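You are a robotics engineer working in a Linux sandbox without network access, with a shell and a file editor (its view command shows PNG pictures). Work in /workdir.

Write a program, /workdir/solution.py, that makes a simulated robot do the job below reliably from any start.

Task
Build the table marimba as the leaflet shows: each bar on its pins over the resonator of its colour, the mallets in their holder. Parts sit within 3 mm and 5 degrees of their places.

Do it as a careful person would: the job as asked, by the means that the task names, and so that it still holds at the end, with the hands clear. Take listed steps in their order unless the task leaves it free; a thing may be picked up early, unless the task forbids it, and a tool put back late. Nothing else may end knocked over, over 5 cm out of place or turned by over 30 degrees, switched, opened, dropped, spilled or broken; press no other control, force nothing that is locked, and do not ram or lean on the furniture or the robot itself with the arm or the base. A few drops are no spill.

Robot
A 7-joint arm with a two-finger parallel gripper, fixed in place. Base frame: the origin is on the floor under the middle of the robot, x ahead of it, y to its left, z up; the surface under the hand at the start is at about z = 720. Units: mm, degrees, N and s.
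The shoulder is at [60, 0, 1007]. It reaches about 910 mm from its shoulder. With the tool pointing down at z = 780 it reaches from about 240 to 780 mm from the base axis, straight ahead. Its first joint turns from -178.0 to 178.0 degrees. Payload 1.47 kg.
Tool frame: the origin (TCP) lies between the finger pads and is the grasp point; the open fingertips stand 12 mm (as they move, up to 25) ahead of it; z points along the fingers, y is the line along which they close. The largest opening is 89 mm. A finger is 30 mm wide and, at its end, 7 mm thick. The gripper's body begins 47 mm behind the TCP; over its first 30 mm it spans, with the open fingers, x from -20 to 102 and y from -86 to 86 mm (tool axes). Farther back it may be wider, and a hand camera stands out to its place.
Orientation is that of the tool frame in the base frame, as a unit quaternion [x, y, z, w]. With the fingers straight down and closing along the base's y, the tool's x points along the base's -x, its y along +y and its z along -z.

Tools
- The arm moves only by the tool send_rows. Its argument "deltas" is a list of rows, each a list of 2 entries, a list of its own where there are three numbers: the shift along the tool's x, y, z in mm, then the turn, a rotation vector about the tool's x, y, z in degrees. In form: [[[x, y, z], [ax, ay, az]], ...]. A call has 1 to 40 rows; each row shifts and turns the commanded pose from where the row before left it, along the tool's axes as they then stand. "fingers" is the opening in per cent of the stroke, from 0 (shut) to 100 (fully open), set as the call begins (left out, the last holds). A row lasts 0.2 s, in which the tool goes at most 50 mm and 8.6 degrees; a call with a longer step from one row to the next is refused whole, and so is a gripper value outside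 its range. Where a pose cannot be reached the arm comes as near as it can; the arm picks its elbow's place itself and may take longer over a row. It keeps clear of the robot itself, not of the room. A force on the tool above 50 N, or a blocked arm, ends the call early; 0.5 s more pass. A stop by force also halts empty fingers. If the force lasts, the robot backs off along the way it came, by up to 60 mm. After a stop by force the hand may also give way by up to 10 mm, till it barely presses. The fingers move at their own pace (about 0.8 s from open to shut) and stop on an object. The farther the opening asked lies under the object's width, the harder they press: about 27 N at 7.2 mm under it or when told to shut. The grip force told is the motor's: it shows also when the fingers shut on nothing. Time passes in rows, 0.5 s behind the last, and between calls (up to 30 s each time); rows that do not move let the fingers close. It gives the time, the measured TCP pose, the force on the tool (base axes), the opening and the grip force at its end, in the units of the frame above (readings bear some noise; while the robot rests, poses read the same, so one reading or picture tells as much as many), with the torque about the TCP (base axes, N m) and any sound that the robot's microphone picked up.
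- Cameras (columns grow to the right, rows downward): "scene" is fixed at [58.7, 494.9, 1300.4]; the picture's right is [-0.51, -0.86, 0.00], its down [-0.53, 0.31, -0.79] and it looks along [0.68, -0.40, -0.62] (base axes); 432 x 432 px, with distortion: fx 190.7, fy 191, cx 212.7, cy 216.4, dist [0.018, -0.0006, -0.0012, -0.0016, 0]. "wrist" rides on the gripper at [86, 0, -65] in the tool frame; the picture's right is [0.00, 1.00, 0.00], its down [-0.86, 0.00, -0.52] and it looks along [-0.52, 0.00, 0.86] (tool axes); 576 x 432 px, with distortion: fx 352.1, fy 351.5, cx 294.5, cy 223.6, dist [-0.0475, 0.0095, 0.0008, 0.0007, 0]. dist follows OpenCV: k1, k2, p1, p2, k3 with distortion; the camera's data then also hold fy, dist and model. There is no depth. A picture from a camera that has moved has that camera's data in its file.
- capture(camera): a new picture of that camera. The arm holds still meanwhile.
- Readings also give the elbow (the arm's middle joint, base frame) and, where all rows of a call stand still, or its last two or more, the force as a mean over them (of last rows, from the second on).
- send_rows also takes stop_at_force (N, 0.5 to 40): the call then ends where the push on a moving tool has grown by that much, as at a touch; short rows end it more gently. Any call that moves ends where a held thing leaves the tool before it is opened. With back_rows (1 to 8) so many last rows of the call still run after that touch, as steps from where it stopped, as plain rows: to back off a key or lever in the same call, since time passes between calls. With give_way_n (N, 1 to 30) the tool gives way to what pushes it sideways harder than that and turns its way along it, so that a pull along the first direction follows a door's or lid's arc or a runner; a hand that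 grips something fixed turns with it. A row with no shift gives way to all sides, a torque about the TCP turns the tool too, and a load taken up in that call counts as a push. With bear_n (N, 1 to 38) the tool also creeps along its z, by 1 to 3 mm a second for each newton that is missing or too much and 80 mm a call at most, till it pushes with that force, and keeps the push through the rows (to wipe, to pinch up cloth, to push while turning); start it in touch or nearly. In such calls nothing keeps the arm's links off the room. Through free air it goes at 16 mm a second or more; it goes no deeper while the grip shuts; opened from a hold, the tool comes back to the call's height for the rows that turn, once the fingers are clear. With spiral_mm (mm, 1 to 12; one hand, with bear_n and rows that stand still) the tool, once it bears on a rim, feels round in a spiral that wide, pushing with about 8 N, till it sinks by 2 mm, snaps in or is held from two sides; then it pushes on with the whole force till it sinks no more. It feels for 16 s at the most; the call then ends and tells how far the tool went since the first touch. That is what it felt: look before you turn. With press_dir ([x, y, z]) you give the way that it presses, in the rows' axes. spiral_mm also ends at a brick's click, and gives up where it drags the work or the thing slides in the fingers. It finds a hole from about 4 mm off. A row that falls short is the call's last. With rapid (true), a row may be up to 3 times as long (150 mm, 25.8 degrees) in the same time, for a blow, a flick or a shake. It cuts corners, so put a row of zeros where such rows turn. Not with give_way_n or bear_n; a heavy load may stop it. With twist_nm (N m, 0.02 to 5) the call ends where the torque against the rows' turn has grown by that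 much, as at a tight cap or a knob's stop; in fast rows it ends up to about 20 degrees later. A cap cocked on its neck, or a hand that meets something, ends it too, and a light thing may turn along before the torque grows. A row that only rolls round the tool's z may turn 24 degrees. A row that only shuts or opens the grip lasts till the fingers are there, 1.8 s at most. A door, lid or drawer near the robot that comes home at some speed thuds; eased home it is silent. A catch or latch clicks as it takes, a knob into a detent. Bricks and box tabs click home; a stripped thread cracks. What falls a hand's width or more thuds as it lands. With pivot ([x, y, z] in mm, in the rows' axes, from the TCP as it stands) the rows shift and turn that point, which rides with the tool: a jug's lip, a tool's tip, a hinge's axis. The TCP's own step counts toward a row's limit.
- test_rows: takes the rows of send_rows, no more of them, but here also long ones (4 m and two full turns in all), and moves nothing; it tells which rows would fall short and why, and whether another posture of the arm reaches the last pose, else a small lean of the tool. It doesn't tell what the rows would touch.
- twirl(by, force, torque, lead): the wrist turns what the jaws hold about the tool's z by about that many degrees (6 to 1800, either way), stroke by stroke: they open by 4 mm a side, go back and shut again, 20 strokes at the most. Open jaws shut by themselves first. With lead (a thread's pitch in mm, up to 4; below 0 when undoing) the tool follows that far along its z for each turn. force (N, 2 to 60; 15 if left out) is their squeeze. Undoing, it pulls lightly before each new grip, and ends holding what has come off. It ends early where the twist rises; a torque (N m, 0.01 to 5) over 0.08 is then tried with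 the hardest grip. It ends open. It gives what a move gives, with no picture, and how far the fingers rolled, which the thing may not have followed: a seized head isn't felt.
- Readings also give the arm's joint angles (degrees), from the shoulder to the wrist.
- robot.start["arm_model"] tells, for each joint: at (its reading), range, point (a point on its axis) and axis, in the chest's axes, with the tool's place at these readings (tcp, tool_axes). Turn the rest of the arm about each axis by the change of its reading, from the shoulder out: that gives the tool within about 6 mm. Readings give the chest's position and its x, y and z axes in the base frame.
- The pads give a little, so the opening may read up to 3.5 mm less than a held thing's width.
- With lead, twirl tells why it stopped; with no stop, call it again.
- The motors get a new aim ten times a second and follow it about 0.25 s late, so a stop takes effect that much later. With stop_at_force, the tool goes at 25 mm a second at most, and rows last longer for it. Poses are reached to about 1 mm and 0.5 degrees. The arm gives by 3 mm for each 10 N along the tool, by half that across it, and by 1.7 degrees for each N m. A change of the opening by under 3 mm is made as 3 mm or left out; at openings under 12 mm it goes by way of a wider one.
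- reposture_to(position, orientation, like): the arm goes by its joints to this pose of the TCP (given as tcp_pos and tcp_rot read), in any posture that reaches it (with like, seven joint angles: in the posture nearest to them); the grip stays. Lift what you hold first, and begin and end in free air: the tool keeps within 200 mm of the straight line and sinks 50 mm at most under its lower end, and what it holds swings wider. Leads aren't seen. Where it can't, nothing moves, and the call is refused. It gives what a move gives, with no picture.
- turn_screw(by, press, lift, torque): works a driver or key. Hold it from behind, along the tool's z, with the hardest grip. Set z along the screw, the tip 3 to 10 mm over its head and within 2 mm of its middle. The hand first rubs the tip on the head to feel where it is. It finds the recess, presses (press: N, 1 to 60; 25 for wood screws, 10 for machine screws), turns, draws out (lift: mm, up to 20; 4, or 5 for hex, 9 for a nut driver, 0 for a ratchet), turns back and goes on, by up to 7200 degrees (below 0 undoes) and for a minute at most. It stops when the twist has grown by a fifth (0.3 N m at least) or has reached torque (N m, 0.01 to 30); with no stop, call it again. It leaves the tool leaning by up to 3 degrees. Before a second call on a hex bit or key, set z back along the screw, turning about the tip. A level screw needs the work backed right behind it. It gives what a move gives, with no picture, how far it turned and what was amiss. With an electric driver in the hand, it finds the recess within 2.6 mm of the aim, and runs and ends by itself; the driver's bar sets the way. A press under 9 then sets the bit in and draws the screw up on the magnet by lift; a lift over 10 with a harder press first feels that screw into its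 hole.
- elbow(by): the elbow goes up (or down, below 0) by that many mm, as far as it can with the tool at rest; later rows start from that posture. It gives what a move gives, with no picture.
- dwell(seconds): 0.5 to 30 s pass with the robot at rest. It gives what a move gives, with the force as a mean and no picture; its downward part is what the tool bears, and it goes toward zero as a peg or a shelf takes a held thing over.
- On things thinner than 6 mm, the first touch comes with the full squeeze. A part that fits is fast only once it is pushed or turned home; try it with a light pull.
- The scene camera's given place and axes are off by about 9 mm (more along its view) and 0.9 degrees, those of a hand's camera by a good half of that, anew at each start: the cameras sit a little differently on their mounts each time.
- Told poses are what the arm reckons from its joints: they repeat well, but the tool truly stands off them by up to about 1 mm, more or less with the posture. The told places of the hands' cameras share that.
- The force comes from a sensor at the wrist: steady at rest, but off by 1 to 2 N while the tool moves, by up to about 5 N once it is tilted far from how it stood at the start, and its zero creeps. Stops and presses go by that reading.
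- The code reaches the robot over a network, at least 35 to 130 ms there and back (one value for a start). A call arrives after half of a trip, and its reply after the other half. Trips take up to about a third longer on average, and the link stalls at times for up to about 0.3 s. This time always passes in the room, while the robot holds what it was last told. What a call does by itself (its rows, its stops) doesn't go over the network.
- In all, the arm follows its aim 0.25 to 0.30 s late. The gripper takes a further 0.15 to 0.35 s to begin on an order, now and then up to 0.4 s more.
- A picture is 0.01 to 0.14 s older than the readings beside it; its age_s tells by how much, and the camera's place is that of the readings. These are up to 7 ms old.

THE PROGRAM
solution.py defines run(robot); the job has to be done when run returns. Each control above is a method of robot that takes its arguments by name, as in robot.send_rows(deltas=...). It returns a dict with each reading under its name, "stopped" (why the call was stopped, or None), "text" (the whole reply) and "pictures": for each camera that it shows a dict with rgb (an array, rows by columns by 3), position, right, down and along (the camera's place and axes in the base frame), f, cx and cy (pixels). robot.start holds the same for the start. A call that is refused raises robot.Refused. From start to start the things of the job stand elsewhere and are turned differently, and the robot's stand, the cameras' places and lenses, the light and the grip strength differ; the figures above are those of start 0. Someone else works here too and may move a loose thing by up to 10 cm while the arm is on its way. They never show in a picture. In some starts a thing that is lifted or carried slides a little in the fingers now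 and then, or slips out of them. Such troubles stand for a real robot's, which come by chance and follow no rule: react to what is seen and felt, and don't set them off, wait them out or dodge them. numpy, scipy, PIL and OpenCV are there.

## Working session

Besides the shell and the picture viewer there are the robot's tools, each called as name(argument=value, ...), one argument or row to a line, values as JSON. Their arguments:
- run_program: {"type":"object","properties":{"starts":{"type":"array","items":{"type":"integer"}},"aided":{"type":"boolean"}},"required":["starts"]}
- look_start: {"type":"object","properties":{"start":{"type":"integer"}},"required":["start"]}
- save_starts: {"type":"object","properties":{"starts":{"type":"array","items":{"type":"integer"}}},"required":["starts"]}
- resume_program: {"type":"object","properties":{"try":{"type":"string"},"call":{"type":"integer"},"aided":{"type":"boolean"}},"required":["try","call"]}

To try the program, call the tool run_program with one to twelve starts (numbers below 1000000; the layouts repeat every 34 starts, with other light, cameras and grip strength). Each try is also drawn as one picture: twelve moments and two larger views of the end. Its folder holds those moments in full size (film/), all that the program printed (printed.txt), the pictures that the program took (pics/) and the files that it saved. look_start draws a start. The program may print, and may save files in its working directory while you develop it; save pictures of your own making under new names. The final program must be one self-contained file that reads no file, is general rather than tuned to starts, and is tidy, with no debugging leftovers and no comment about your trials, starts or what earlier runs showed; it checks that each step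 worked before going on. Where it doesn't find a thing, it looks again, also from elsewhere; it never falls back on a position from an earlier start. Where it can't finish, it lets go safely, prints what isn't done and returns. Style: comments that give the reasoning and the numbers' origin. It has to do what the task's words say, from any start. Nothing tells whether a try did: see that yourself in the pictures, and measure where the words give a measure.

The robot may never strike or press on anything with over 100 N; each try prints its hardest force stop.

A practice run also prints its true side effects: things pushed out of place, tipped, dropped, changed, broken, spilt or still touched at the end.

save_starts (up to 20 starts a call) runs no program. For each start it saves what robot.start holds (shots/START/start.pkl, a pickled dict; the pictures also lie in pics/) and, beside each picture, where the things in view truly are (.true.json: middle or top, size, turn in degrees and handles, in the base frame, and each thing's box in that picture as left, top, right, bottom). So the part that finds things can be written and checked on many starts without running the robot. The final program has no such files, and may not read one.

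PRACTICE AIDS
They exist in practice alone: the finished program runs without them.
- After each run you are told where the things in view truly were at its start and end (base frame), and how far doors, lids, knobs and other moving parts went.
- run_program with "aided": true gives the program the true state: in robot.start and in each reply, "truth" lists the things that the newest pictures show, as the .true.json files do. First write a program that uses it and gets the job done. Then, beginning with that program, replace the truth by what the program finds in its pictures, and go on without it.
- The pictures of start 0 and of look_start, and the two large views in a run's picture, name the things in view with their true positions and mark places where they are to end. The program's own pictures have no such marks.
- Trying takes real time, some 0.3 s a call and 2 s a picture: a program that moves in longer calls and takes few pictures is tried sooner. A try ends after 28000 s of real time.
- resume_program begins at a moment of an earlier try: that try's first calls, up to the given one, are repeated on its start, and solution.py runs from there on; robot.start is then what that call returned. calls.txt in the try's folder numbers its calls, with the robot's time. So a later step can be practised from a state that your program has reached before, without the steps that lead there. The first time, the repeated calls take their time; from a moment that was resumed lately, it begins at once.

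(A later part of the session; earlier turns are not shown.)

```bash
cd /workdir && cat src/g_job.py
```

```text
# --------------------------------------------------------------------------------------------------- job

# Views of the kit about the frame's origin: the camera's place, the point it looks at and its yaw. Together they
# show the tray and the table round it twice over, and the frame from four sides.
SURVEY = [((-80, 330, 450), (-60, 350, 20), 0), ((-10, 430, 400), (-30, 360, 20), 70), ((-30, 230, 370), (0, 60, 110), 90),
          ((-130, 0, 390), (20, 0, 110), 135), ((-110, 0, 410), (-150, 0, 20), 0), ((-30, -230, 370), (0, -60, 110), -90),
          ((-10, -410, 420), (-30, -340, 20), -70), ((-80, -320, 450), (-60, -340, 20), 0)]
# The same for checking the work: from both ends and from the front.
INSPECTION = [((-60, 200, 400), (0, 50, 130), 60), ((-150, 0, 400), (0, 0, 130), 0), ((-60, -250, 420), (0, -90, 130), -60)]


def viewpoint(eye, target, yaw):
    """The tool's pose that has the camera look from eye at target, the picture's top towards yaw."""
    along = unit(np.subtract(target, eye))
    right = unit(np.cross(along, rot(yaw * Z) @ X))
    return pose(eye, np.c_[right, np.cross(along, right), along]) @ inverse(MOUNT)


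class Job:
    def __init__(self, robot):
        self.robot, self.arm, self.parts = robot, Arm(robot), kit()
        self.frame = self.tray = self.leaflet = None
        self.mount_error = np.eye(4)
        self.held = self.plan = None        # the part in the fingers, and the Plan that says how it is held
        self.overview = []

    # ---- what is where

    def surroundings(self):
        """The boxes of table, tray and leaflet. Till they are found, all up to 200 mm over the table counts."""
        if self.tray is None:
            return Boxes.of([(150, 1200, -700, 700, 0, TABLE_Z + 200)])
        return Boxes.join([TRAY.at(self.tray)] + ([] if self.leaflet is None else [LEAFLET.boxes.at(self.leaflet)]))

    def boxes_of(self, done, without=None):
        return Boxes.join(part.shape.boxes.at(part.at) for part in self.parts
                          if part.at is not None and part.done == done and part is not without)

    def fixed(self, without=None):
        """The boxes of what stays put: the surroundings, the frame and the parts that are built in."""
        frame = NOTHING if self.frame is None else FRAME.boxes.at(self.frame)
        return Boxes.join([self.surroundings(), frame, self.boxes_of(True, without)])

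    def things(self, without=None):
        return Boxes.join([self.fixed(without), self.boxes_of(False, without)])

    def planner(self, part):
        return Planner(self.arm, self.fixed(part), self.boxes_of(False, part), BESIDE_TRAY.at(self.tray))

    def look(self):
        return Picture(self.robot.capture(camera="wrist")["pictures"]["wrist"], self.arm.opening, self.mount_error)

    def look_from(self, views):
        """Pictures from those of the views (eye, target, yaw) that the arm can take."""
        pictures = []
        for view in views:
            try:
                self.travel(viewpoint(*view))
                pictures.append(self.look())
            except Trouble:
                continue
        return pictures

    def look_all_over(self, shift=(0, 0, 0), twist=0):
        return self.look_from((apply(self.tray, np.add(eye, shift)), apply(self.tray, target), yaw + twist)
                              for eye, target, yaw in SURVEY)

    def find_the_frame(self):
        """Finds the frame from high up, then pins it down together with the camera's seat on the hand."""
        for attempt, (x, y) in enumerate(((520, 0), (520, 200), (520, -200), (400, 0), (620, 0))):
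            for picture in self.look_from([((min(x, 540), y, 1270), (x, y, TABLE_Z), 0)]):
                yaws = np.arange(-30, 31, 2.5) if attempt else (-2.5, 0, 2.5)
                at, match = find_frame(picture, pose((x + 30, y, TABLE_Z)), 160, yaws)
                if match.edges > 0.8 and match.count > 150:
                    self.frame = self.tray = pose((*at[:2, 3], TABLE_Z), rot(rot_vector(at[:3, :3])[2] * Z))
                    self.leaflet = find_leaflet(self.frame, [picture])[0]
                    self.overview = [picture] + self.look_all_over()
                    fitted = calibrate(self.frame, self.overview)
                    if fitted:
                        self.frame, self.mount_error = fitted
                        self.tray = self.frame
                        at, match = find_leaflet(self.frame, self.overview)
                        self.leaflet = at if match.good else None
                        return
        raise Trouble("the frame is not to be seen")

    def track_frame(self, pictures):
        """Measures the frame anew, as it has some play in the tray; what is built in goes with it.

        Says whether the pictures show it. Seen together with a part it shares their errors, and these drop out.
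        """
        boxes = Boxes.join([self.surroundings(), self.boxes_of(True), self.boxes_of(False), self.load().at(self.arm.tool)])
        fits = [fit(FRAME, self.frame, pictures, boxes, reaches, (play, play, 0.5, 0.03, 0.03, play / 12))
                for reaches, play in ((WIDE[2:], 1), ((14, 10) + WIDE, 5))]
        near, far = (Match(FRAME, at, pictures, boxes).edges for at in fits)
        if max(near, far) < 0.5:
            return False
        shift, vector = difference(self.frame, fits[int(far > near + 0.05)])
        self.shift_frame(nudge(self.frame, shift * (1, 1, 0), vector * Z))
        return True

    def shift_frame(self, to):
        for part in self.parts:
            if part.done:
                part.at = to @ inverse(self.frame) @ part.at
        self.frame = to

    def assign(self, sightings):
        """Gives each part the best of its sightings (part, pose, Match) that no other part has taken."""
        for part, at, _ in sorted(sightings, key=lambda sighting: -sighting[2].score):
            others = Boxes.join(other.shape.boxes.at(other.at) for other in self.parts if other.at is not None)
            if part.at is None and part.shape.boxes.gaps(others, at)[0] > -4:
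                part.at = at

    def missing(self):
        return [part for part in self.parts if part.at is None and part is not self.held]

    def locate(self, pictures, around=None, reach=750):
        """Looks in pictures for the parts whose place isn't known."""
        if around is None:
            around = apply(self.tray, (-100, 0, 0))
            self.assign([(part, *seen) for part in self.missing()
                         for seen in packed(part, self.tray, pictures, self.things())])
        # A part that another one hides matches only once that one is known, so there are several rounds.
        wanted = None
        while wanted != self.missing():
            wanted, things = self.missing(), self.things()
            found = {name: find(part, pictures, things, around, reach)
                     for name, part in {part.name: part for part in wanted}.items()}
            self.assign([(part, *seen) for part in wanted for seen in found[part.name]])

    def look_for(self, part, around):
        """Looks for a part from two sides of where it was last, then all over from ever new places."""
        if part.at is None and around is not None:
            target = np.r_[around[:2], TABLE_Z + 30]
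            inward = -unit(target * (1, 1, 0))
            eye = target + inward * max(60, np.linalg.norm(target[:2]) - 580) + 370 * Z
            pictures = self.look_from((eye + side * 70 * np.cross(Z, inward), target, side * 30) for side in (1, -1))
            self.recheck(pictures, target, 250)
        for shift, twist in (((0, 0, 0), 0), ((-70, 0, 20), 25), ((50, 0, 0), -25)):
            if part.at is None:
                self.overview = self.look_all_over(shift, twist)
                self.recheck(self.overview, None, 750)
        if part.at is None:
            raise Trouble(f"the {part.name} is not to be seen")

    def recheck(self, pictures, around, reach, closely=None):
        """Checks the loose parts that pictures should show; those that have been moved are looked for in them.

        The part to be checked closely is measured anew even if it seems to be where it was.
        """
        for part in self.parts:
            if part.at is None or part.done or (around is not None and np.linalg.norm(part.at[:3, 3] - around) > reach):
                continue
            boxes = self.things(part)
            views = nearest_views(pictures, part.at[:3, 3], boxes)
            match = Match(part.shape, part.at, views, boxes) if views else None
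            if match and match.count > 25 and (part is closely or not match.good):
                # One picture tells height poorly, so the height known before is trusted to a millimetre.
                at, match = settle(part, part.at, views, boxes, (5, 5, 0.3, 0.7, 0.7, 6))
                if match.good:
                    part.at = at
                elif match.score < 0.7:
                    part.at = None
        if pictures and self.missing():
            self.locate(pictures, around, reach)

    # ---- getting about

    def load(self):
        """The boxes of the hand and of what it holds, in the tool's frame."""
        hand = hand_boxes(self.arm.opening)
        return Boxes.join([hand, self.held.shape.boxes.at(inverse(self.plan.hold))]) if self.held else hand

    def free(self, path, things, room):
        """Whether the load keeps that much room along a path, or no less than it has at the path's ends."""
        gaps = self.load().gaps(things, path)
        return gaps.min() > min(room, gaps[0] - 1, gaps[-1] - 1)

    def way_up(self, path, things, height):
        """A pose over the path's last with the load above a height, and the joints there. Nearer in, if need be."""
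        last = path[-1]
        lift = max(0.0, height - self.load().lowest(last))
        for inward in (0, 50, 100, 160):
            top = nudge(last, lift * Z - inward * unit(last[:3, 3] * (1, 1, 0)))
            line = [between(last, top, share) for share in np.linspace(0, 1, 7)]
            joints = self.arm.posture(path + line[3::3])
            if joints is not None and self.free(line, things, 6):
                return top, joints[-1]
        return None, None

    def travel(self, target, then=None):
        """Goes to a pose, over the top of all things, in a posture from which the pose then is in reach too."""
        arm, things = self.arm, self.things()
        far, turned = apart(arm.aim, target)
        ahead = [target] + ([] if then is None else [then])
        if (far < 130 and turned < 20 and all(arm.allows(arm.solve(at, arm.joints)) for at in ahead) and
                self.free([between(arm.aim, target, share) for share in np.linspace(0, 1, 8)], things, 6)):
            return self.arrive(arm.slide(target))
        # The tallest things are the mallets: 170 mm in the tray and 220 mm in their holder.
        tallest = TABLE_Z + (220 if any(part.done and part.kind == "mallet" for part in self.parts) else 170)
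        for more, by_home in itertools.product((35, 90, 170), (False, True)):
            end, joints = self.way_up(ahead[::-1], things, tallest + more)
            if end is None:
                continue
            start = self.way_up([arm.aim], things, tallest + more)[0]
            start = raised(arm.aim, max(0.0, tallest + more - self.load().lowest(arm.aim))) if start is None else start
            stops = [arm.solve(start, arm.joints), joints]
            stops[0] = arm.joints if stops[0] is None else stops[0]
            if by_home:         # a posture with the hand high and pointing down, halfway round
                stops.insert(1, (stops[0] + joints) / 2 * (1, 0, 0, 0, 0, 0, 1) + (0, -10, 0, 90, 0, 80, 0))
            arcs = [[arm.chain(one + share * (other - one))[0] for share in np.linspace(0, 1, 20)]
                    for one, other in zip(stops, stops[1:])]
            if all(self.free(arc, things, 22) for arc in arcs):
                if apart(arm.aim, start)[0] > 3:
                    self.arrive(arm.slide(start, step=40))
                tops = [arc[-1] for arc in arcs[:-1]] + [end]
                if all(arm.swing(top, stop) for top, stop in zip(tops, stops[1:])):
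                    return self.arrive(apart(end, target)[0] < 0.1 or arm.slide(target, step=40))
                self.arrive(True)
        raise Trouble("there is no free way")

    def arrive(self, went):
        """Checks a move: the part is still held, nothing was in the way, and the tool is where it should be."""
        if self.held and self.arm.opening < self.plan.width - 5:
            part, self.held = self.held, None
            part.seen = self.arm.tool[:3, 3]
            raise Trouble(f"the {part.name} slipped out of the fingers")
        far, turned = apart(self.arm.tool, self.arm.aim)
        if far > 2 or turned > 1:       # more than the arm's usual error: it has been told something else
            self.arm.aim = self.arm.tool
        if not went or far > 6 or turned > 3:
            raise Trouble("a move was cut short")

    # ---- taking and putting

    def places(self, part):
        """The Places of a part's seat. Of twins, the first takes the farther seat unless it is at the nearer one."""
        def nearness(other):
            return apply(inverse(self.frame), other.at[:3, 3])[0] if other.at is not None else 0

        taken = [other for other in self.parts if other.name == part.name and other.done and other is not part]
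        side = -np.sign(nearness(taken[0])) if taken else 1
        if not taken and part.at is not None and apart(part.at, seats(part, self.frame, -1)[0])[0] < 15:
            side = -1
        # A tube that is in its hole slides home by itself, so fingers held aslant may let go of it early.
        drops = (0, 5, 10, 15) if part.kind == "resonator" else (0,)
        return Places(seats(part, self.frame, side), drops, way_in(part) + HOVER, True)

    def seat_near(self, part, at):
        return min(self.places(part).goals, key=lambda goal: sum(apart(goal, at)))

    def resting_places(self, part):
        """The same for laying a resonator down on bare ground, collar towards the robot, where a grip at 45
        degrees takes it and stands it up. The best spot comes first."""
        planner, things, places = self.planner(part), self.things(part), self.places(part)
        spots = lattice(range(-200, 41, 30), (-500, -300, 300, 360, 480, 520), [0])
        spots[:, 2] = np.where(abs(spots[:, 1]) < 440, TRAY_TOP, 0)
        found = []
        for spot in sorted(apply(self.tray, spots), key=lambda spot: np.linalg.norm(spot - part.at[:3, 3])):
            heading = np.degrees(np.arctan2(spot[1], spot[0]))
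            for yaw in (heading, heading / 2, 0):
                at = pose(spot + 16.5 * Z, rot(yaw * Z) @ rot(-90 * Y))
                if part.shape.boxes.gaps(things.pick(things.middle[:, 2] > TABLE_Z + 5), at)[0] < 10 or not self.bare(part, at):
                    continue
                plan = planner.choose(at, part.grips[:2], places)
                if plan:
                    found.append((plan.cost, at))
                    break
            if len(found) > 3:
                break
        goals = [at @ turn(roll * Z) for _, at in sorted(found, key=lambda pair: pair[0]) for roll in range(0, 360, 90)]
        return Places(np.array(goals).reshape(-1, 4, 4), (0, 4, 8), 40, False)

    def bare(self, part, at):
        """Whether the ground under a pose is of one level and looks plain: no edge of anything, nothing unknown."""
        ground = apply(at, lattice([-16.5], range(-24, 25, 6), range(-int(part.shape.length) - 10, 20, 6)))
        on_tray = (abs(apply(inverse(self.tray), ground) - TRAY.middle[1]) < TRAY.half[1] + 1)[:, :2].all(1)
        views = [view for view in self.overview if view.sees(ground + Z, self.things()).all()]
        if on_tray.any() != on_tray.all() or not views:
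            return False
        colours = cv2.remap(views[0].rgb, views[0].project(ground)[0][None], None, cv2.INTER_LINEAR)[0]
        tints = colours / (colours.sum(1, keepdims=True) + 1)       # shadows change the brightness alone
        return np.percentile(abs(tints - np.median(tints, 0)).max(1), 92) < 0.025

    def prepare(self, part):
        """A Plan for a part and its Places: its seat, or just a better place to take it from."""
        part.grips = part.grips or grips(part)
        places = self.places(part)
        plan = self.planner(part).choose(part.at, part.grips[:2], places)
        if part.kind == "resonator" and (plan is None or plan.cost > 10) and part.moves < 2:
            aside = self.resting_places(part)
            other = self.planner(part).choose(part.at, part.grips, aside) if len(aside.goals) else None
            if other and (plan is None or other.cost < plan.cost - 3):
                return other, aside
        if plan is None:
            raise Trouble(f"the hand finds no room to take the {part.name}")
        return plan, places

    def approach(self, part):
        """Plans a grip and brings the hand before it, till a picture from there shows the part where it was planned."""
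        for _ in range(5):
            self.look_for(part, part.seen)
            part.seen, planned = part.at[:3, 3], part.at
            plan, places = self.prepare(part)
            if abs(self.arm.opening - plan.opening) > 3 and self.load().lowest(self.arm.aim) > TABLE_Z + 150:
                self.arm.fingers(plan.opening)
            self.travel(plan.path[3], plan.path[0])
            if abs(self.arm.opening - plan.opening) > 3:
                self.arm.fingers(plan.opening)
            picture = self.look()
            self.recheck([picture], part.seen, 220, part)
            if part.at is None or not Match(part.shape, part.at, [picture], self.things(part)).good:
                part.at = None
                continue
            far, turned = apart(planned, part.at)
            paths, cost, _ = self.planner(part).takings(part.at, plan.width, plan.hold[None])
            if far < 6 and turned < 8 and np.isfinite(cost[0]):
                return plan._replace(path=paths[0]), places
        raise Trouble(f"the {part.name} is not where it seemed to be")

    def take(self, part, plan):
        arm, grip = self.arm, plan.path[0]
        self.arrive(arm.slide(plan.path[2], grip @ pose(-35 * Z), step=20))
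        # Fingertips that are to end just over something go on till they touch it: that gives the deepest hold.
        by_touch = finger_boxes(plan.width).gaps(self.fixed(), grip @ pose(1.5 * Z))[0] < 0
        if not arm.slide(grip @ pose(2 * by_touch * Z), step=4, feel=5):
            if apply(inverse(grip), arm.tool[:3, 3])[2] < -2:
                arm.slide(plan.path[3], step=15)
                part.at = None
                raise Trouble(f"the fingers met something on their way to the {part.name}")
        # The frame is light: a part that jams in it would drag it along.
        in_frame = part.shape.boxes.gaps(Boxes.join([FRAME.boxes.at(self.frame), self.boxes_of(True)]), part.at)[0] < -2
        arm.close_gently() if in_frame else arm.fingers(0)
        # The pads give by up to 3.5 mm.
        if not plan.width - 4.5 < arm.opening < plan.width + 2.5:
            arm.fingers(plan.opening)
            arm.slide(plan.path[3], step=15)
            part.at = None
            raise Trouble(f"the fingers did not close on the {part.name} as they should")
        self.held, self.plan = part, plan._replace(hold=inverse(part.at) @ arm.tool)
        part.origin, part.at = part.at, None
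        if in_frame:
            arm.draw_up(way_in(part) + 5)
        start = arm.aim
        self.arrive(arm.slide(raised(start, 6), raised(start, 16), raised(start, LIFT), step=12))

    def sight_held(self):
        """Looks at the held part. Gives the picture and the part's pose in it, and notes how it is held."""
        part, picture = self.held, self.look()
        guess, things, axes = picture.tool @ inverse(self.plan.hold), self.things(), picture.tool[:3, :3]

        def fitted(start, reaches, play, bonus=0.0):
            at = fit(part.shape, start, [picture], things, reaches, play, axes)
            return Match(part.shape, at, [picture], things, within=1.2).edges + bonus, at

        # One picture leaves depth and pitch vague, so unless it clearly says otherwise the part is as it was taken.
        sliding = (6, 1, 6, 1, 8, 1)        # between flat pads it can only slide, and turn about their axis
        fits = [fitted(guess, (6,) + WIDE[2:], (0.4, 0.5, 0.4, 0.3, 0.3, 0.3), 0.07), fitted(guess, (12, 9) + WIDE, sliding)]
        if max(score for score, _ in fits) < 0.75:
            pad = picture.tool @ pose(18 * Z)
            slips = spread_over(lattice(range(-12, 13, 3), [0], range(-15, 10, 3)),
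                                [rot(by * Y) for by in np.arange(-40, 41, 2.5)])
            search = Search(part.shape, [picture], NOTHING, guess[2, 3])
            fits += [fitted(at, WIDE, sliding) for at in search.best(pad @ slips @ inverse(pad) @ guess, (0.7,) * 6)[0]]
        score, at = max(fits, key=lambda pair: pair[0])
        if score > 0.55:
            self.plan = self.plan._replace(hold=inverse(at) @ picture.tool)
        return picture, score > 0.55

    def line_up(self, places):
        """Holds the part over its goal and checks that by sight. Gives the tool's pose with the part in its goal."""
        part = self.held
        for _ in range(6):
            before = self.plan
            self.travel(raised(before.goal, places.rise) @ before.hold, before.goal @ before.hold)
            picture, seen = self.sight_held()
            self.arrive(True)
            far, turned = apart(before.hold, self.plan.hold)
            if far > 3 or turned > 3:       # it has slid: the fingers may need other room now
                plan = self.planner(part).choose(None, [(before.width, self.plan.hold[None], np.zeros(1))], places)
                if plan is None:
                    raise Trouble(f"the {part.name} has slid too far in the fingers")
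                self.plan = self.plan._replace(goal=plan.goal, drop=plan.drop)
                continue
            if places.final:
                self.track_frame([picture])
                self.plan = self.plan._replace(goal=self.seat_near(part, self.plan.goal))
            target = self.plan.goal @ self.plan.hold
            # The tool comes to rest about half a millimetre farther out than it is told.
            return nudge(target, -0.5 * unit(target[:3, 3] * (1, 1, 0)))
        raise Trouble(f"the {part.name} keeps sliding in the fingers")

    def lower(self, target):
        """Lowers the held part till it touches, or is as low as it is to go."""
        arm, drop = self.arm, self.plan.drop
        above = arm.aim[2, 3] - target[2, 3]
        end = raised(target, drop or -4)
        arm.slide(raised(target, above - 2), step=3)
        if above - drop < 14 or arm.slide(raised(end, 10), step=4.5, feel=7):
            arm.slide(end, step=2, feel=6)
        self.arrive(True)

    def work_in(self, target, search):
        """Helps a part that has stuck on its way in. Says whether it is home.

        On a taper it needs only a push and a hand that gives way; on a rim the hand has to search.
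        """
        arm = self.arm
        for manner in [{"give_way_n": 2}] + search * [{"spiral_mm": 3}]:
            # A part that has missed its hole stands 11 mm too high at the least.
            left = arm.tool[2, 3] - target[2, 3] - self.plan.drop
            if left > 4:
                arm.press(min(1.5 + left / 12, 8), **manner)
                self.arrive(True)
        left = arm.tool[2, 3] - target[2, 3] - self.plan.drop
        if self.plan.drop and left < -1:
            arm.slide(raised(arm.aim, -left), step=4)
        return left < 4

    def put(self, places):
        """Brings the held part to its goal, lets go and checks in a picture that it is there."""
        part, arm = self.held, self.arm
        for attempt in range(4):
            target = self.line_up(places)
            self.lower(target)
            if not places.final or self.work_in(target, attempt > 0):
                break
            arm.draw_up(target[2, 3] + places.rise - arm.tool[2, 3])
            self.arrive(True)
        else:
            raise Trouble(f"the {part.name} does not go in")
        self.let_go(self.plan.goal)
        picture = self.look()
        if not places.final:
            part.moves += 1
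            return self.recheck([picture], part.seen, 150, part)
        self.track_frame([picture])
        part.done = self.sits(part, [picture]) or self.sits(part, self.look_at_frame())
        if not part.done:
            part.at = None
            raise Trouble(f"the {part.name} did not stay in its place")

    def sits(self, part, pictures):
        """Whether pictures show a part in its seat. It is sought at the seat's height: depth is hard to see."""
        seat, things, leans = self.seat_near(part, part.at), self.things(part), part.kind == "mallet"
        guess = seat
        if leans and pictures:
            guess = leanings(seat)[Search(part.shape, pictures, things, seat[2, 3]).scores(leanings(seat)).argmax()]
        if not pictures:
            return False
        at = fit(part.shape, guess, pictures, things, WIDE, (2, 2, 0.1, *[1 if leans else 0.1] * 2, 2))
        match = Match(part.shape, at, pictures, things, within=1.5)
        # No part has more than 2 mm of play, where it meets what takes it.
        miss = np.linalg.norm(apply(at, part.shape.ends) - apply(seat, part.shape.ends), axis=1).max()
        if match.edges > 0.65 and miss < 3:
            part.at = at
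        return match.edges > 0.65 and miss < 3

    def look_at_frame(self):
        pictures = self.look_from((apply(self.frame, eye), apply(self.frame, target), yaw) for eye, target, yaw in INSPECTION)
        if pictures:
            self.track_frame(pictures)
        return pictures

    def let_go(self, at):
        """Opens the fingers a little and draws them straight up off the part, which is then at that pose."""
        part, arm, self.held = self.held, self.arm, None
        part.at, part.seen = at, at[:3, 3]
        arm.fingers(self.plan.width + LET_GO)
        start = arm.aim
        arm.slide(raised(start, 5), raised(start, 25), raised(start, 70), step=15)

    def put_back(self):
        """Sets the held part down where it was taken from."""
        part = self.held
        self.plan = self.plan._replace(goal=part.origin, drop=0)
        try:
            self.travel(raised(part.origin, LIFT) @ self.plan.hold, part.origin @ self.plan.hold)
            self.lower(part.origin @ self.plan.hold)
        except Trouble:
            if self.held:
                self.arm.slide(raised(self.arm.aim, TABLE_Z - self.load().lowest(self.arm.aim)), step=4, feel=4)
        if self.held:
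            self.let_go(self.arm.aim @ inverse(self.plan.hold))

    def install(self, part):
        """One go at a part. Says what went wrong, if anything."""
        try:
            while not part.done:
                plan, places = self.approach(part)
                self.take(part, plan)
                self.put(places)
        except Trouble as trouble:
            print(f"{part.name}: {trouble}")
            if self.held:
                self.put_back()

    def build(self):
        self.find_the_frame()
        self.locate(self.overview)
        bars = [part for part in self.parts if part.kind == "bar"]
        steps = [[part for part in self.parts if part.kind == kind] for kind in ("resonator", "panel", "rail")]
        steps += [bars[:4], bars[4:], [part for part in self.parts if part.kind == "mallet"]]
        for step in steps:
            if step[0].kind == "resonator":     # those that stand go first, the tallest first: they topple at a touch
                step.sort(key=lambda part: -part.at[2, 3] if part.at is not None else 0)
            for _ in range(4):
                for part in step:
                    self.install(part)
                pictures = self.look_at_frame()
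                for part in step:
                    if part.done and not self.sits(part, pictures):
                        print(f"{part.name}: it has left its place")
                        part.done, part.at = False, None
                if all(part.done for part in step):
                    break
            if not all(part.done for part in step):
                raise Trouble("the next step would cover what is missing")


def run(robot):
    job = Job(robot)
    try:
        job.build()
    except Trouble as trouble:
        print("Stopped:", trouble)
    left = [part.name for part in job.parts if not part.done]
    print("Not done: " + ", ".join(left) if left else "The marimba is built.")
```

```bash
cd /workdir && cat tmp/debug.py mk.sh build.sh tmp/lg.sh tmp/pv.py tmp/ed.py; ls runs; ls runs/013*
```

```text
# ---- debugging
import time as _time, pickle as _pickle, traceback as _tb
np.set_printoptions(precision=2, suppress=True, linewidth=200)
_log = open("log.txt", "w")
_S = dict(n=0, job=None, t=_time.process_time())
def log(*a):
    j = _S["job"]
    print(f"[{j.arm.reading['time_s']:.0f}]" if j else "", *a, file=_log, flush=True)
def _wrap(cls, name, after):
    f = getattr(cls, name)
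    def g(self, *a, **k):
        try:
            r = f(self, *a, **k)
        except Trouble as e:
            log("  !", name, e); raise
        after(self, r, *a, **k)
        return r
    setattr(cls, name, g)
def _d(a, b): return np.concatenate(difference(a, b))
def _init(self, r, *a): _S["job"] = self
_wrap(Job, "__init__", _init)
def _look(self, p):
    _S["n"] += 1
    st = dict(rgb=cv2.imencode(".png", p.rgb.astype(np.uint8))[1], told=p.told, focal=p.focal, centre=p.centre, dist=p.dist, opening=self.arm.opening, E=self.mount_error,
              aim=self.arm.aim, frame=self.frame, leaflet=self.leaflet, parts=[(q.name, q.at, q.done) for q in self.parts], held=self.held and self.held.name, hold=self.plan and self.plan.hold, goal=self.plan and self.plan.goal)
    _pickle.dump(st, open(f"p{_S['n']:03}.pkl", "wb"))
    log("  pic", _S["n"], "lag", _d(self.arm.aim, p.tool), "q", self.arm.joints.round())
_wrap(Job, "look", _look)
_wrap(Job, "find_the_frame", lambda s, r: log("frame", s.frame[:3, 3], rot_vector(s.frame[:3, :3]), "E", _d(np.eye(4), s.mount_error), "leaflet", s.leaflet is not None and s.leaflet[:3, 3]))
_wrap(Job, "locate", lambda s, r, *a: log("  located; missing", [p.name for p in s.missing()]))
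def _prep(s, r, part):
    p = r[0]
    log(part.name.upper(), part.at[:3, 3].round(), f"cost {p.cost:.1f} w{p.width:.0f}/{p.opening:.0f} tilt {tilts(p.path[0]):.0f}/{tilts(p.goal @ p.hold):.0f} drop {p.drop:.0f} final {r[1].final}", "hold", p.hold[:3, 3])
_wrap(Job, "prepare", _prep)
_wrap(Job, "approach", lambda s, r, part: log("  approach: moved", _d(s.arm.aim, r[0].path[3])))
_wrap(Job, "take", lambda s, r, *a: log("  took: width", s.arm.opening, s.arm.reading["grasp_force"], "F", s.arm.reading["force"]))
def _send(s, r, rows, **k):
    if r and "by as much as was asked" not in r: log("  stop:", r[:18] if "by as much as was asked" in r else r[:150], "F", s.reading["force"], "T", s.reading["torque"], "w", s.opening)
    t = s.reading["text"]
    for w in ("sound", "heard", "short"):
        if w in t and not r: log("  text:", t[max(0, t.index(w) - 60):t.index(w) + 100].replace("\n", " "))
_wrap(Arm, "send", _send)
def _swing(s, r, target, joints):
    if not r or abs(s.joints - joints).max() > 25: log("  swing", r, s.reading["stopped"], joints.round(), s.joints.round())
_wrap(Arm, "swing", _swing)
_wrap(Job, "lower", lambda s, r, target: log("  lowered", _d(target, s.arm.tool), "F", s.arm.reading["force"], "T", s.arm.reading["torque"]))
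_wrap(Arm, "press", lambda s, r, t, **k: log("  PRESS", k, s.tool[:3, 3], "F", s.reading["force"]))
_wrap(Job, "work_in", lambda s, r, target, search: r or log("  NOT IN", _d(target, s.arm.tool)))
_sh = Job.sight_held
def _sight(self):
    h = self.plan.hold; r = _sh(self)
    m = Match(self.held.shape, r[0].tool @ inverse(self.plan.hold), [r[0]], self.things(), within=1.5)
    log("  held: change", _d(inverse(h), inverse(self.plan.hold)), f"edges {m.edges:.2f} paint {m.paint:.2f} n {m.count}")
    return r
Job.sight_held = _sight
_tf = Job.track_frame
def _track(self, pictures):
    f = self.frame; r = _tf(self, pictures)
    if not r or apart(f, self.frame)[0] > 1.2: log("  FRAME", r, _d(f, self.frame)[[0, 1, 5]], "total", _d(self.tray, self.frame)[[0, 1, 5]])
    return r
Job.track_frame = _track
def _sits(s, r, part, pictures):
    seat = s.seat_near(part, part.at); m = Match(part.shape, part.at, pictures, s.things(part), within=1.5)
    log("  sits" if r else "  NOT SITTING", part.name, len(pictures), f"edges {m.edges:.2f} n {m.count}", _d(seat, part.at))
_wrap(Job, "sits", _sits)
for _n in ("travel", "put", "line_up", "look_for"): _wrap(Job, _n, lambda *a, **k: None)
_run = run
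def run(robot):
    try:
        _run(robot)
    except Exception:
        log(_tb.format_exc()); print(_tb.format_exc()[-600:])
    log("cpu", round(_time.process_time() - _S["t"]), "pictures", _S["n"])
#!/bin/bash
cd /workdir; ./build.sh; cat marimba.py tmp/debug.py > solution.py; python -m pyflakes marimba.py 2>/dev/null; python -c "import marimba"
#!/bin/bash
cd /workdir; cat src/[a-z]_*.py > ${1:-marimba.py}
#!/bin/bash
# brief log: only what is unusual
for r in "$@"; do for d in /workdir/runs/$r*; do echo "== $(basename $d) $(tail -1 $d/log.txt)"
sed 's/  */ /g' $d/log.txt | awk '/ cost /{cur=$0; shown=0; if ($0 ~ /final False/ || $0 !~ /drop 0/ || $0 !~ /cost [0-5]\./) {sub(/ hold.*/,""); print; shown=1}; next} /PRESS|NOT |! (put|take|approach|find)|FRAME|stop:|text:|swing|Error|missing \[.+\]/{ if(!shown && cur!=""){c=cur; sub(/ hold.*/,"",c); print c; shown=1}; print}' | cut -c1-${W:-125} | head -${N:-40}; done; done
from common import *
K={p.name:p.shape for p in kit()}
def getpic(run,n):
    st=pickle.load(open(f'{run}/p{n:03}.pkl','rb'));t=st['told']
    d=dict(rgb=cv2.imdecode(st['rgb'],1),f=st['focal'][0],fy=st['focal'][1],cx=st['centre'][0],cy=st['centre'][1],dist=st['dist'],right=t[:3,0],down=t[:3,1],along=t[:3,2],position=t[:3,3])
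    return Picture(d,st['opening'],st['E']),st
def items(p,st):
    it=[(K[n],a) for n,a,d in st['parts'] if a is not None]
    if st['frame'] is not None: it.append((FRAME,st['frame']))
    if st['held']: it.append((K[st['held']],p.tool@inverse(st['hold'])))
    return it
if __name__=='__main__':
    run=glob.glob(f'runs/{sys.argv[1]}*')[0];sc=float(sys.argv[2]);ids=[int(a) for a in sys.argv[4:]]
    ims=[]
    for n in ids:
        p,st=getpic(run,abs(n));ims.append(draw(p,items(p,st) if n>0 else [],sc))
    grid(ims,int(sys.argv[3]),'tmp/o.png',ids)
def sub(f,a,b):
    f='/workdir/'+f; s=open(f).read(); assert s.count(a)==1,(f,a,s.count(a)); open(f,'w').write(s.replace(a,b))
def block(f,a,b,new):
    f='/workdir/'+f; s=open(f).read(); assert s.count(a)==1,(f,a,s.count(a)); i=s.index(a); j=s.index(b,i+1) if b else len(s); open(f,'w').write(s[:i]+new+s[j:])
002_start1
004_start16
005_start21
006_start0
007_start11
007_start15
007_start17
007_start20
007_start23
007_start27
007_start29
007_start3
007_start30
007_start32
007_start5
007_start8
008_start20
009_start20
010_start20
011_start20
012_start20
013_start20
013_start25
013_start3
runs/013_start20:
calls.txt
film
film.png
log.txt
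p001.pkl
p002.pkl
p003.pkl
p004.pkl
p005.pkl
p006.pkl
p007.pkl
p008.pkl
p009.pkl
p010.pkl
p011.pkl
p012.pkl
p013.pkl
p014.pkl
p015.pkl
p016.pkl
p017.pkl
p018.pkl
p019.pkl
p020.pkl
p021.pkl
p022.pkl
p023.pkl
p024.pkl
p025.pkl
p026.pkl
p027.pkl
p028.pkl
p029.pkl
p030.pkl
p031.pkl
p032.pkl
p033.pkl
p034.pkl
p035.pkl
p036.pkl
p037.pkl
p038.pkl
p039.pkl
p040.pkl
p041.pkl
p042.pkl
p043.pkl
p044.pkl
p045.pkl
p046.pkl
p047.pkl
p048.pkl
p049.pkl
p050.pkl
p051.pkl
p052.pkl
p053.pkl
p054.pkl
p055.pkl
p056.pkl
p057.pkl
p058.pkl
p059.pkl
p060.pkl
p061.pkl
p062.pkl
p063.pkl
p064.pkl
p065.pkl
p066.pkl
p067.pkl
p068.pkl
p069.pkl
pics
printed.txt
solution.py

runs/013_start25:
calls.txt
film
film.png
log.txt
p001.pkl
p002.pkl
p003.pkl
p004.pkl
p005.pkl
p006.pkl
p007.pkl
p008.pkl
p009.pkl
p010.pkl
p011.pkl
p012.pkl
p013.pkl
p014.pkl
p015.pkl
p016.pkl
p017.pkl
p018.pkl
p019.pkl
p020.pkl
p021.pkl
p022.pkl
p023.pkl
p024.pkl
p025.pkl
p026.pkl
p027.pkl
p028.pkl
p029.pkl
p030.pkl
p031.pkl
p032.pkl
p033.pkl
p034.pkl
p035.pkl
p036.pkl
p037.pkl
p038.pkl
p039.pkl
p040.pkl
p041.pkl
p042.pkl
p043.pkl
p044.pkl
p045.pkl
p046.pkl
p047.pkl
p048.pkl
p049.pkl
p050.pkl
p051.pkl
p052.pkl
p053.pkl
p054.pkl
p055.pkl
p056.pkl
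p057.pkl
p058.pkl
p059.pkl
p060.pkl
p061.pkl
p062.pkl
p063.pkl
p064.pkl
p065.pkl
p066.pkl
p067.pkl
p068.pkl
p069.pkl
p070.pkl
p071.pkl
p072.pkl
p073.pkl
p074.pkl
p075.pkl
p076.pkl
p077.pkl
p078.pkl
p079.pkl
p080.pkl
p081.pkl
p082.pkl
p083.pkl
p084.pkl
p085.pkl
p086.pkl
pics
printed.txt
solution.py

runs/013_start3:
calls.txt
film
film.png
log.txt
p001.pkl
p002.pkl
p003.pkl
p004.pkl
p005.pkl
p006.pkl
p007.pkl
p008.pkl
p009.pkl
p010.pkl
p011.pkl
p012.pkl
p013.pkl
p014.pkl
p015.pkl
p016.pkl
p017.pkl
p018.pkl
p019.pkl
p020.pkl
p021.pkl
p022.pkl
p023.pkl
p024.pkl
p025.pkl
p026.pkl
p027.pkl
p028.pkl
p029.pkl
p030.pkl
p031.pkl
p032.pkl
p033.pkl
p034.pkl
p035.pkl
p036.pkl
p037.pkl
p038.pkl
p039.pkl
p040.pkl
p041.pkl
p042.pkl
p043.pkl
p044.pkl
p045.pkl
p046.pkl
p047.pkl
p048.pkl
p049.pkl
p050.pkl
pics
printed.txt
solution.py
```

```bash
cd /workdir && sed 's/  */ /g' runs/013_start3/log.txt | cut -c1-190 | sed -n 1,140p; cat runs/013_start3/printed.txt | head -30
```

```text
[4] pic 1 lag [-0.51 0.17 -0.03 0.09 0.23 0.27] q [ 0. -34. -0. 126. 0. 56. -0.]
[7] pic 2 lag [-0.96 -0.24 -0.15 -0.16 0.11 -0.04] q [ 50. -15. 2. 125. -32. 50. 70.]
[10] pic 3 lag [-0.56 -0.97 -0.11 -0.02 0.2 -0.21] q [ 35. 7. 2. 104. 13. 52. -39.]
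[11] pic 4 lag [-1.08 -0.98 0.25 0.22 0.02 -0.16] q [ 25. -6. -5. 115. -5. 66. -68.]
[14] pic 5 lag [-1.26 -0.11 -0.29 0.07 0.13 -0.03] q [ -16. -14. -0. 123. 25. 73. -161.]
[18] pic 6 lag [-0.35 -0.13 0.68 0.2 -0.13 -0.13] q [ 1. -56. 0. 157. -0. 54. 1.]
[20] pic 7 lag [-0.83 -0.76 0.32 -0.04 0.08 -0.13] q [-18. -6. -1. 115. 4. 66. 70.]
[22] pic 8 lag [-0.46 -1.1 0.14 0.27 0.25 0.06] q [-26. 4. -10. 105. -13. 55. 41.]
[25] pic 9 lag [-1.06 0.13 -0.06 -0.18 0.04 -0.04] q [-48. -18. -2. 128. 31. 49. -68.]
[25] frame [523.65 13.76 719.95] [-0. 0.03 -0.14] E [-8.5 3. -3.39 -0.48 -0.12 0.13] leaflet [680.83 16.41 724.86]
[25] located; missing []
[25] ORANGE RESONATOR [ 604. -341. 826.] cost 2.1 w32/46 tilt 0/0 drop 0 final True hold [ 0. 0. 15.92]
[59] pic 10 lag [-0.31 -0.29 0.13 0.14 -0.27 -0.22] q [-31. 37. -1. 74. 1. 69. -51.]
[59] approach: moved [ 0.52 0.26 0. 0. -0. 0.64]
[66] took: width 32.0 28.3 F [0.6, -0.3, -0.2]
[72] pic 11 lag [-0.73 0.47 -0.04 -0.1 0.17 -0.07] q [ 10. 2. 3. 115. -0. 64. -77.]
[72] held: change [1.42 0.17 2.86 0.4 0.33 1.19] edges 0.88 paint 0.53 n 77
[74] pic 12 lag [-1.04 -0.38 0.65 -0.01 0.14 0.03] q [ 10. 1. 3. 115. -0. 64. -78.]
[74] held: change [ 0.01 0.05 -0.01 0.06 -0. 0.03] edges 0.90 paint 0.54 n 77
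[81] lowered [ 0.42 0.05 1.45 0.29 0.05 -0.06] F [0.5, 0.7, 0.6] T [0.03, 0.01, -0.03]
[84] pic 13 lag [ 0.03 -0.61 -0.11 0.26 0.08 -0.04] q [ 9. 2. 3. 118. -0. 60. -78.]
[84] sits orange resonator 1 edges 0.92 n 57 [-0.35 -0.29 -0.01 0.01 0. 0.07]
[84] GREEN RESONATOR [ 538. -356. 810.] cost 1.9 w32/46 tilt 0/0 drop 0 final True hold [ 0. 0. 15.92]
[91] pic 14 lag [-0.72 0.36 -0.05 0.18 0.03 0.1 ] q [-35. 28. -2. 91. 1. 62. 52.]
[91] approach: moved [-0.15 -0.14 -0. -0. -0. 0.25]
[98] took: width 32.0 28.3 F [0.1, -0.3, 0.0]
[102] pic 15 lag [-0.75 0.05 0.15 0.11 -0.05 0.19] q [ -2. -0. 4. 119. 0. 61. 1.]
[102] held: change [ 0.04 0.56 -0.54 1.08 0.13 -0.4 ] edges 0.85 paint 1.00 n 63
[109] lowered [ 0.68 0.31 0.86 0.08 -0.01 0.12] F [1.2, 0.1, 0.7] T [-0.02, 0.0, 0.02]
[112] pic 16 lag [-1.06 0.2 0.1 0.13 -0.07 0.06] q [ -2. 0. 4. 121. -1. 59. 3.]
[112] sits green resonator 1 edges 0.94 n 65 [-0.57 0.47 -0. -0. -0.01 -0.35]
[112] TEAL RESONATOR [603. 234. 802.] cost 1.9 w32/46 tilt 0/0 drop 0 final True hold [ 0. 0. 15.92]
[118] pic 17 lag [-0.62 -0.44 -0.12 0.07 0.1 0.08] q [ 22. 27. 2. 93. -1. 60. -65.]
[118] approach: moved [ 0.34 -0.07 0. 0. -0. 0.25]
[126] took: width 32.0 28.2 F [0.4, 0.0, -0.2]
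[132] pic 18 lag [-0.87 -0.33 0.22 0.2 0.26 0.19] q [ 2. 0. -6. 120. 0. 60. 86.]
[132] held: change [ 1.96 -0.05 -1.97 -0.78 1.36 0.39] edges 0.83 paint 1.00 n 67
[138] lowered [ 0.83 -1.4 2.84 -0.22 -0.05 -0.26] F [2.4, -1.2, 0.7] T [-0.16, 0.04, -0.01]
[142] pic 19 lag [-1.54 0.03 -0.14 -0.13 -0.05 -0.19] q [ 2. -1. -6. 122. 1. 58. 85.]
[142] sits teal resonator 1 edges 0.93 n 57 [-0.36 0.53 -0. -0. -0. 0.02]
[142] BLUE RESONATOR [ 538. -301. 794.] cost 1.7 w32/46 tilt 0/0 drop 0 final True hold [ 0. 0. 15.92]
[149] pic 20 lag [-0.23 -0.32 0.49 0.3 0.07 -0.2 ] q [-31. 23. -2. 101. 1. 57. -33.]
[149] approach: moved [ 0.43 0.21 0. 0. 0. -0.9 ]
[157] took: width 32.0 28.0 F [0.4, 0.2, -0.5]
[162] pic 21 lag [-0.72 -0.2 0.51 0.08 -0.05 0.1 ] q [-11. 1. 2. 120. -0. 58. 81.]
[162] held: change [ 2.58 0.13 -2. -0.21 1.69 -0.17] edges 0.79 paint 1.00 n 63
[168] lowered [ 0.9 -1.22 4.55 -0.36 -0.15 -0.12] F [2.0, -1.8, 1.0] T [-0.09, -0.01, 0.06]
[171] PRESS {'give_way_n': 2} [523.4 -76. 876.5] F [0.5, -1.5, 4.4]
[171] NOT IN [ 1.7 -1.02 4.45 -0.61 0.74 -0.19]
[176] pic 22 lag [-0.8 -0.65 0.1 0.19 -0.03 -0.25] q [-11. 1. 1. 120. 2. 58. 79.]
[176] held: change [ 0.59 -0.04 0.77 -0.14 0.01 0.03] edges 0.73 paint 1.00 n 63
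[182] lowered [ 0.88 -1.24 3.96 -0.29 -0.26 0.01] F [0.1, -2.6, 1.1] T [-0.12, 0.05, 0.0]
[186] pic 23 lag [-0.3 -0.03 1.05 0.37 -0.23 0. ] q [-11. 0. 1. 120. 2. 59. 79.]
[186] sits blue resonator 1 edges 0.93 n 57 [-0.55 0.88 0. -0.01 -0. 0.34]
[186] PURPLE RESONATOR [628. 385. 786.] cost 1.7 w32/46 tilt 0/0 drop 0 final True hold [ 0. 0. 15.92]
[194] pic 24 lag [-0.48 0.26 0.59 0.04 0.14 0.11] q [34. 51. 1. 56. -1. 73. 41.]
[194] approach: moved [ 0.79 -0.02 0. -0. -0. -0.28]
[202] took: width 32.0 28.0 F [0.1, -0.3, -0.1]
[208] pic 25 lag [-1.23 -0.63 0.34 0.05 0.01 0.03] q [-11. 4. -4. 119. 0. 58. 75.]
[208] held: change [ 1.38 0.04 -1.07 0.08 1.1 -0.1 ] edges 0.74 paint 0.84 n 73
[214] lowered [ 0.93 -0.52 1.76 -0.46 -0.11 0.23] F [1.1, -0.4, 1.6] T [-0.04, 0.05, 0.01]
[217] pic 26 lag [-0.7 -0.82 0.62 -0.07 0.05 0.16] q [-10. 3. -4. 117. 1. 60. 75.]
[217] sits purple resonator 1 edges 0.93 n 57 [-0.46 0.64 -0. -0. -0. 0.16]
[217] YELLOW RESONATOR [612. 544. 743.] cost 2.1 w26/40 tilt 13/0 drop 0 final False hold [-19.22 0. -32. ]
[224] pic 27 lag [-1.26 -0.93 -0.02 0.11 0.2 -0.04] q [ 43. 51. -0. 69. 4. 48. 150.]
[224] approach: moved [-1.36 -2.15 0.14 -0.14 0.21 -2.22]
[232] ! take the fingers did not close on the yellow resonator as they should
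[232] RED RESONATOR [657. 272. 742.] cost 1.2 w26/40 tilt 0/0 drop 0 final False hold [-19.22 0. -48. ]
[242] pic 28 lag [-0.66 -0.09 0.18 0.07 0.13 0.03] q [ 28. 42. 1. 78. -0. 60. -99.]
[242] located; missing ['yellow resonator']
[242] approach: moved [0.17 0.28 0.2 0. 0. 0.3 ]
[250] took: width 25.9 28.1 F [0.6, 0.2, -0.3]
[257] pic 29 lag [-0.97 -0.39 -0.96 0.21 0.09 0.02] q [63. 45. 0. 81. -0. 54. 5.]
[257] held: change [ 0.31 0.29 -0.43 0.07 -0.16 0.24] edges 0.69 paint 1.00 n 67
[262] lowered [ 0.38 -0.43 0.52 -0.09 0.06 -0.18] F [0.3, -0.4, 1.4] T [-0.08, 0.06, 0.01]
[265] pic 30 lag [-1.14 -0.12 -0.36 -0.08 0.07 -0.24] q [63. 42. 1. 80. -1. 58. 5.]
[265] located; missing ['yellow resonator']
[265] RED RESONATOR [324. 533. 736.] cost 7.1 w32/46 tilt 40/50 drop 0 final True hold [-14.59 0. 15.38]
[274] pic 31 lag [-0.94 -0.14 0.13 -0.05 0.08 -0.11] q [ 105. 26. -34. 122. 148. 3. -127.]
[274] located; missing ['yellow resonator']
[274] approach: moved [-0.79 -0.75 0. -0. 0. 0.06]
[282] took: width 32.0 27.7 F [0.7, 0.5, 0.0]
[283] swing False None [ 39. 24. 0. 81. -39. 107. -52.] [ 45. 19. 31. 102. 139. -28. -136.]
[283] swing False None [ 42. -10. 0. 90. 0. 80. -94.] [ 45. 19. 31. 102. 139. -28. -136.]
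[284] swing False None [ 39. 24. 0. 73. -40. 114. -57.] [ 38. 18. 39. 94. 145. -36. -145.]
[284] swing False None [ 39. -10. 0. 90. 0. 80. -101.] [ 38. 18. 39. 94. 145. -36. -145.]
[286] swing False None [ 40. 29. 0. 53. -46. 126. -68.] [ 38. 19. 41. 79. 150. -49. -153.]
[286] swing False None [ 39. -10. 0. 90. 0. 80. -111.] [ 38. 19. 41. 79. 150. -49. -153.]
[286] ! travel there is no free way
[286] ! line_up there is no free way
[286] ! put there is no free way
[286] swing False None [ 26. 5. 35. 131. -38. 6. 37.] [ 38. 19. 41. 79. 150. -49. -153.]
[286] swing False None [ 32. -10. 0. 90. 0. 80. -59.] [ 38. 19. 41. 79. 150. -49. -153.]
[286] swing False None [ 28. -2. 35. 129. -10. 12. 14.] [ 38. 19. 41. 79. 150. -49. -153.]
[286] swing False None [ 33. -10. 0. 90. 0. 80. -70.] [ 38. 19. 41. 79. 150. -49. -153.]
[286] swing False None [ 64. -7. 0. 121. -8. 26. 12.] [ 38. 19. 41. 79. 150. -49. -153.]
[286] swing False None [ 51. -10. 0. 90. 0. 80. -71.] [ 38. 19. 41. 79. 150. -49. -153.]
[286] ! travel there is no free way
[314] pic 32 lag [-0.79 -0.78 -0.49 0.1 0.23 0.11] q [ 23. -30. 0. 141. -17. 44. -30.]
[314] ! travel there is no free way
[316] pic 33 lag [-1.18 -0.44 0.18 0.18 0.09 -0.3 ] q [-26. -28. -1. 136. 17. 49. 28.]
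[316] sits orange resonator 2 edges 0.94 n 67 [-0.28 -0.4 -0. 0. 0. 0.85]
[316] sits green resonator 2 edges 0.96 n 102 [-0.31 0.3 0.02 0. 0. 0.06]
[316] sits teal resonator 2 edges 0.96 n 133 [-0.41 0.47 0.03 -0. 0. 0.05]
[316] sits blue resonator 2 edges 0.97 n 117 [-0.4 0.42 0.02 -0. 0. 0.05]
[316] sits purple resonator 2 edges 0.96 n 90 [-0.42 0.5 0. -0. 0. -0.19]
[319] pic 34 lag [-0.81 -0.93 0.15 0.08 0. -0.09] q [ 35. -2. 10. 147. 9. -27. 15.]
[324] pic 35 lag [-0.93 -0.05 0.45 0.2 0.05 -0.21] q [ 71. 15. 0. 103. -62. 66. 145.]
[324] located; missing []
[324] YELLOW RESONATOR [609. 632. 740.] cost 2.5 w26/40 tilt 15/10 drop 0 final False hold [-23.62 -0. -59.27]
[334] pic 36 lag [-0.35 -0.26 0.9 0.09 0.07 -0.15] q [ 49. 60. 0. 52. -5. 54. -18.]
[334] approach: moved [ 0.83 -0.14 -0.93 0.63 -0.14 -0.39]
[341] took: width 27.4 27.4 F [0.7, 0.3, 0.0]
[343] stop: stopped in row 5: the held thing left the tool; the commanded pose is now the measured one F [0.8, 0.7, -0.4] T [-0.12, 0.13, -0.01] w 0.0
[343] ! travel the yellow resonator slipped out of the fingers
[343] ! line_up the yellow resonator slipped out of the fingers
[343] ! put the yellow resonator slipped out of the fingers
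[343] RED RESONATOR [324. 533. 736.] cost 7.1 w32/46 tilt 40/50 drop 0 final True hold [-14.59 0. 15.38]
[350] pic 37 lag [-0.27 -0.07 0.02 -0.06 0.02 -0.05] q [ 105. 26. -34. 122. 147. 3. -127.]
[350] located; missing ['yellow resonator']
[350] approach: moved [-0.92 0.22 0.2 0.02 0.02 -0.33]
[358] took: width 32.0 27.5 F [0.8, 0.6, 0.0]
[359] swing False None [ 39. 24. 0. 81. -39. 107. -52.] [ 45. 19. 31. 102. 138. -28. -135.]
[359] swing False None [ 42. -10. 0. 90. 0. 80. -94.] [ 45. 19. 31. 102. 138. -28. -135.]
[360] swing False None [ 39. 24. 0. 73. -40. 114. -57.] [ 42. 18. 35. 93. 147. -36. -146.]
[360] swing False None [ 40. -10. 0. 90. 0. 80. -102.] [ 42. 18. 35. 93. 147. -36. -146.]
[362] swing False None [ 40. 29. 0. 53. -46. 125. -67.] [ 38. 20. 41. 79. 150. -50. -153.]
[362] swing False None [ 39. -10. 0. 90. 0. 80. -110.] [ 38. 20. 41. 79. 150. -50. -153.]
[362] ! travel there is no free way
[362] ! line_up there is no free way
[362] ! put there is no free way
[362] swing False None [ 26. 6. 35. 131. -39. 6. 38.] [ 38. 20. 41. 79. 150. -50. -153.]
[362] swing False None [ 32. -10. 0. 90. 0. 80. -58.] [ 38. 20. 41. 79. 150. -50. -153.]
[362] swing False None [ 28. -2. 35. 129. -11. 13. 15.] [ 38. 20. 41. 79. 150. -50. -153.]
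[362] swing False None [ 33. -10. 0. 90. 0. 80. -69.] [ 38. 20. 41. 79. 150. -50. -153.]
[362] swing False None [ 64. -6. 0. 121. -9. 26. 13.] [ 38. 20. 41. 79. 150. -50. -153.]
[362] swing False None [ 51. -10. 0. 90. 0. 80. -70.] [ 38. 20. 41. 79. 150. -50. -153.]
[362] ! travel there is no free way
[390] pic 38 lag [-0.56 -0.66 -0.19 0.16 -0.02 0.19] q [ 23. -30. 0. 141. -17. 44. -30.]
[390] ! travel there is no free way
yellow resonator: the fingers did not close on the yellow resonator as they should
red resonator: there is no free way
yellow resonator: the yellow resonator slipped out of the fingers
red resonator: there is no free way
red resonator: there is no free way
red resonator: there is no free way
Stopped: the next step would cover what is missing
Not done: red resonator, panel, rail, rail, red bar, orange bar, yellow bar, green bar, teal bar, blue bar, purple bar, mallet, mallet
```

```bash
cd /workdir && export OMP_NUM_THREADS=1 OPENBLAS_NUM_THREADS=1 && PYTHONPATH=tmp:. python tmp/pv.py 013_start3 1.3 2 27 28 35 36
```

```text
Traceback (most recent call last):
  File "/workdir/tmp/pv.py", line 1, in <module>
    from common import *
  File "/workdir/tmp/common.py", line 3, in <module>
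    from marimba import *
  File "/workdir/marimba.py", line 11, in <module>
    import cv2
ModuleNotFoundError: No module named 'cv2'
```

View /workdir/tmp/o.png

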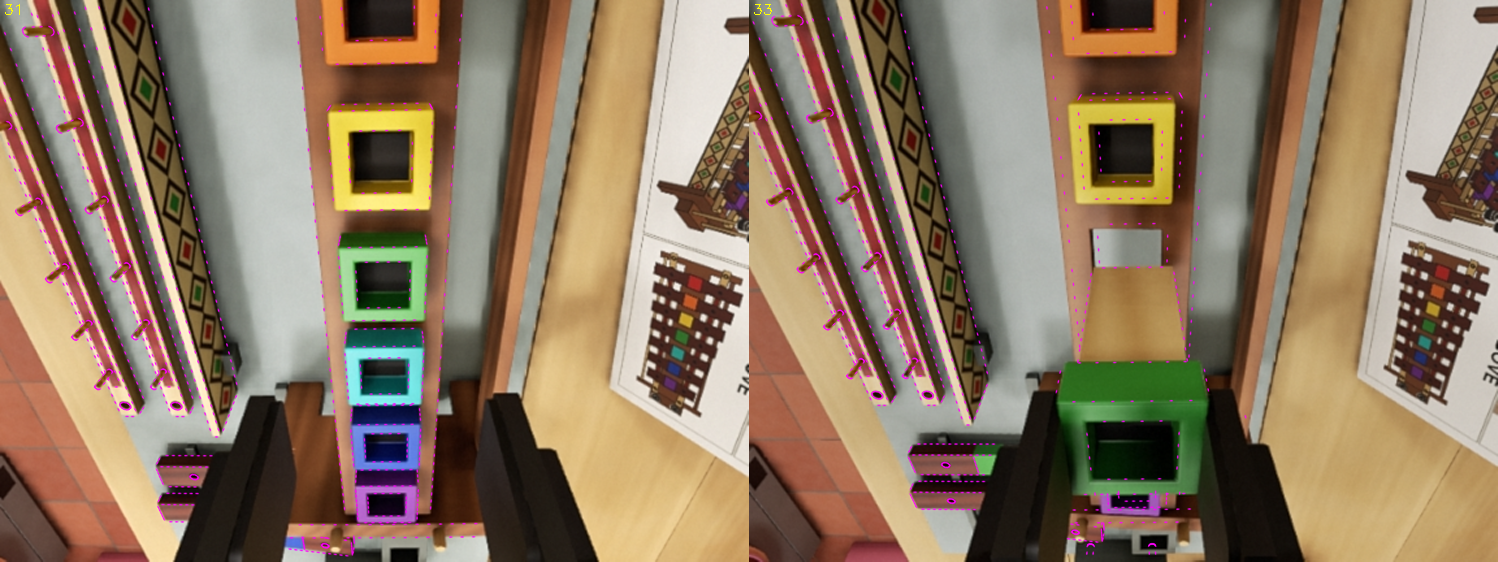

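```bash
cd /workdir && export OMP_NUM_THREADS=1 OPENBLAS_NUM_THREADS=1 && python tmp/pv.py 013_start3 1.3 2 27 28 35 36; sed -n 145,162p runs/013_start3/calls.txt | cut -c1-260
```

```text
145 263.1 s send_rows
146 264.9 s send_rows
147 264.9 s capture
148 267.3 s send_rows
149 271.5 s reposture_to
150 272.9 s send_rows
151 274.1 s send_rows
152 274.2 s capture
153 275.9 s send_rows
154 278.3 s send_rows
155 280.2 s send_rows
156 281.8 s send_rows
157 283.3 s send_rows
158 284.4 s send_rows
159 285.7 s send_rows
160 294.9 s send_rows
161 303.5 s send_rows
162 305.4 s send_rows
```

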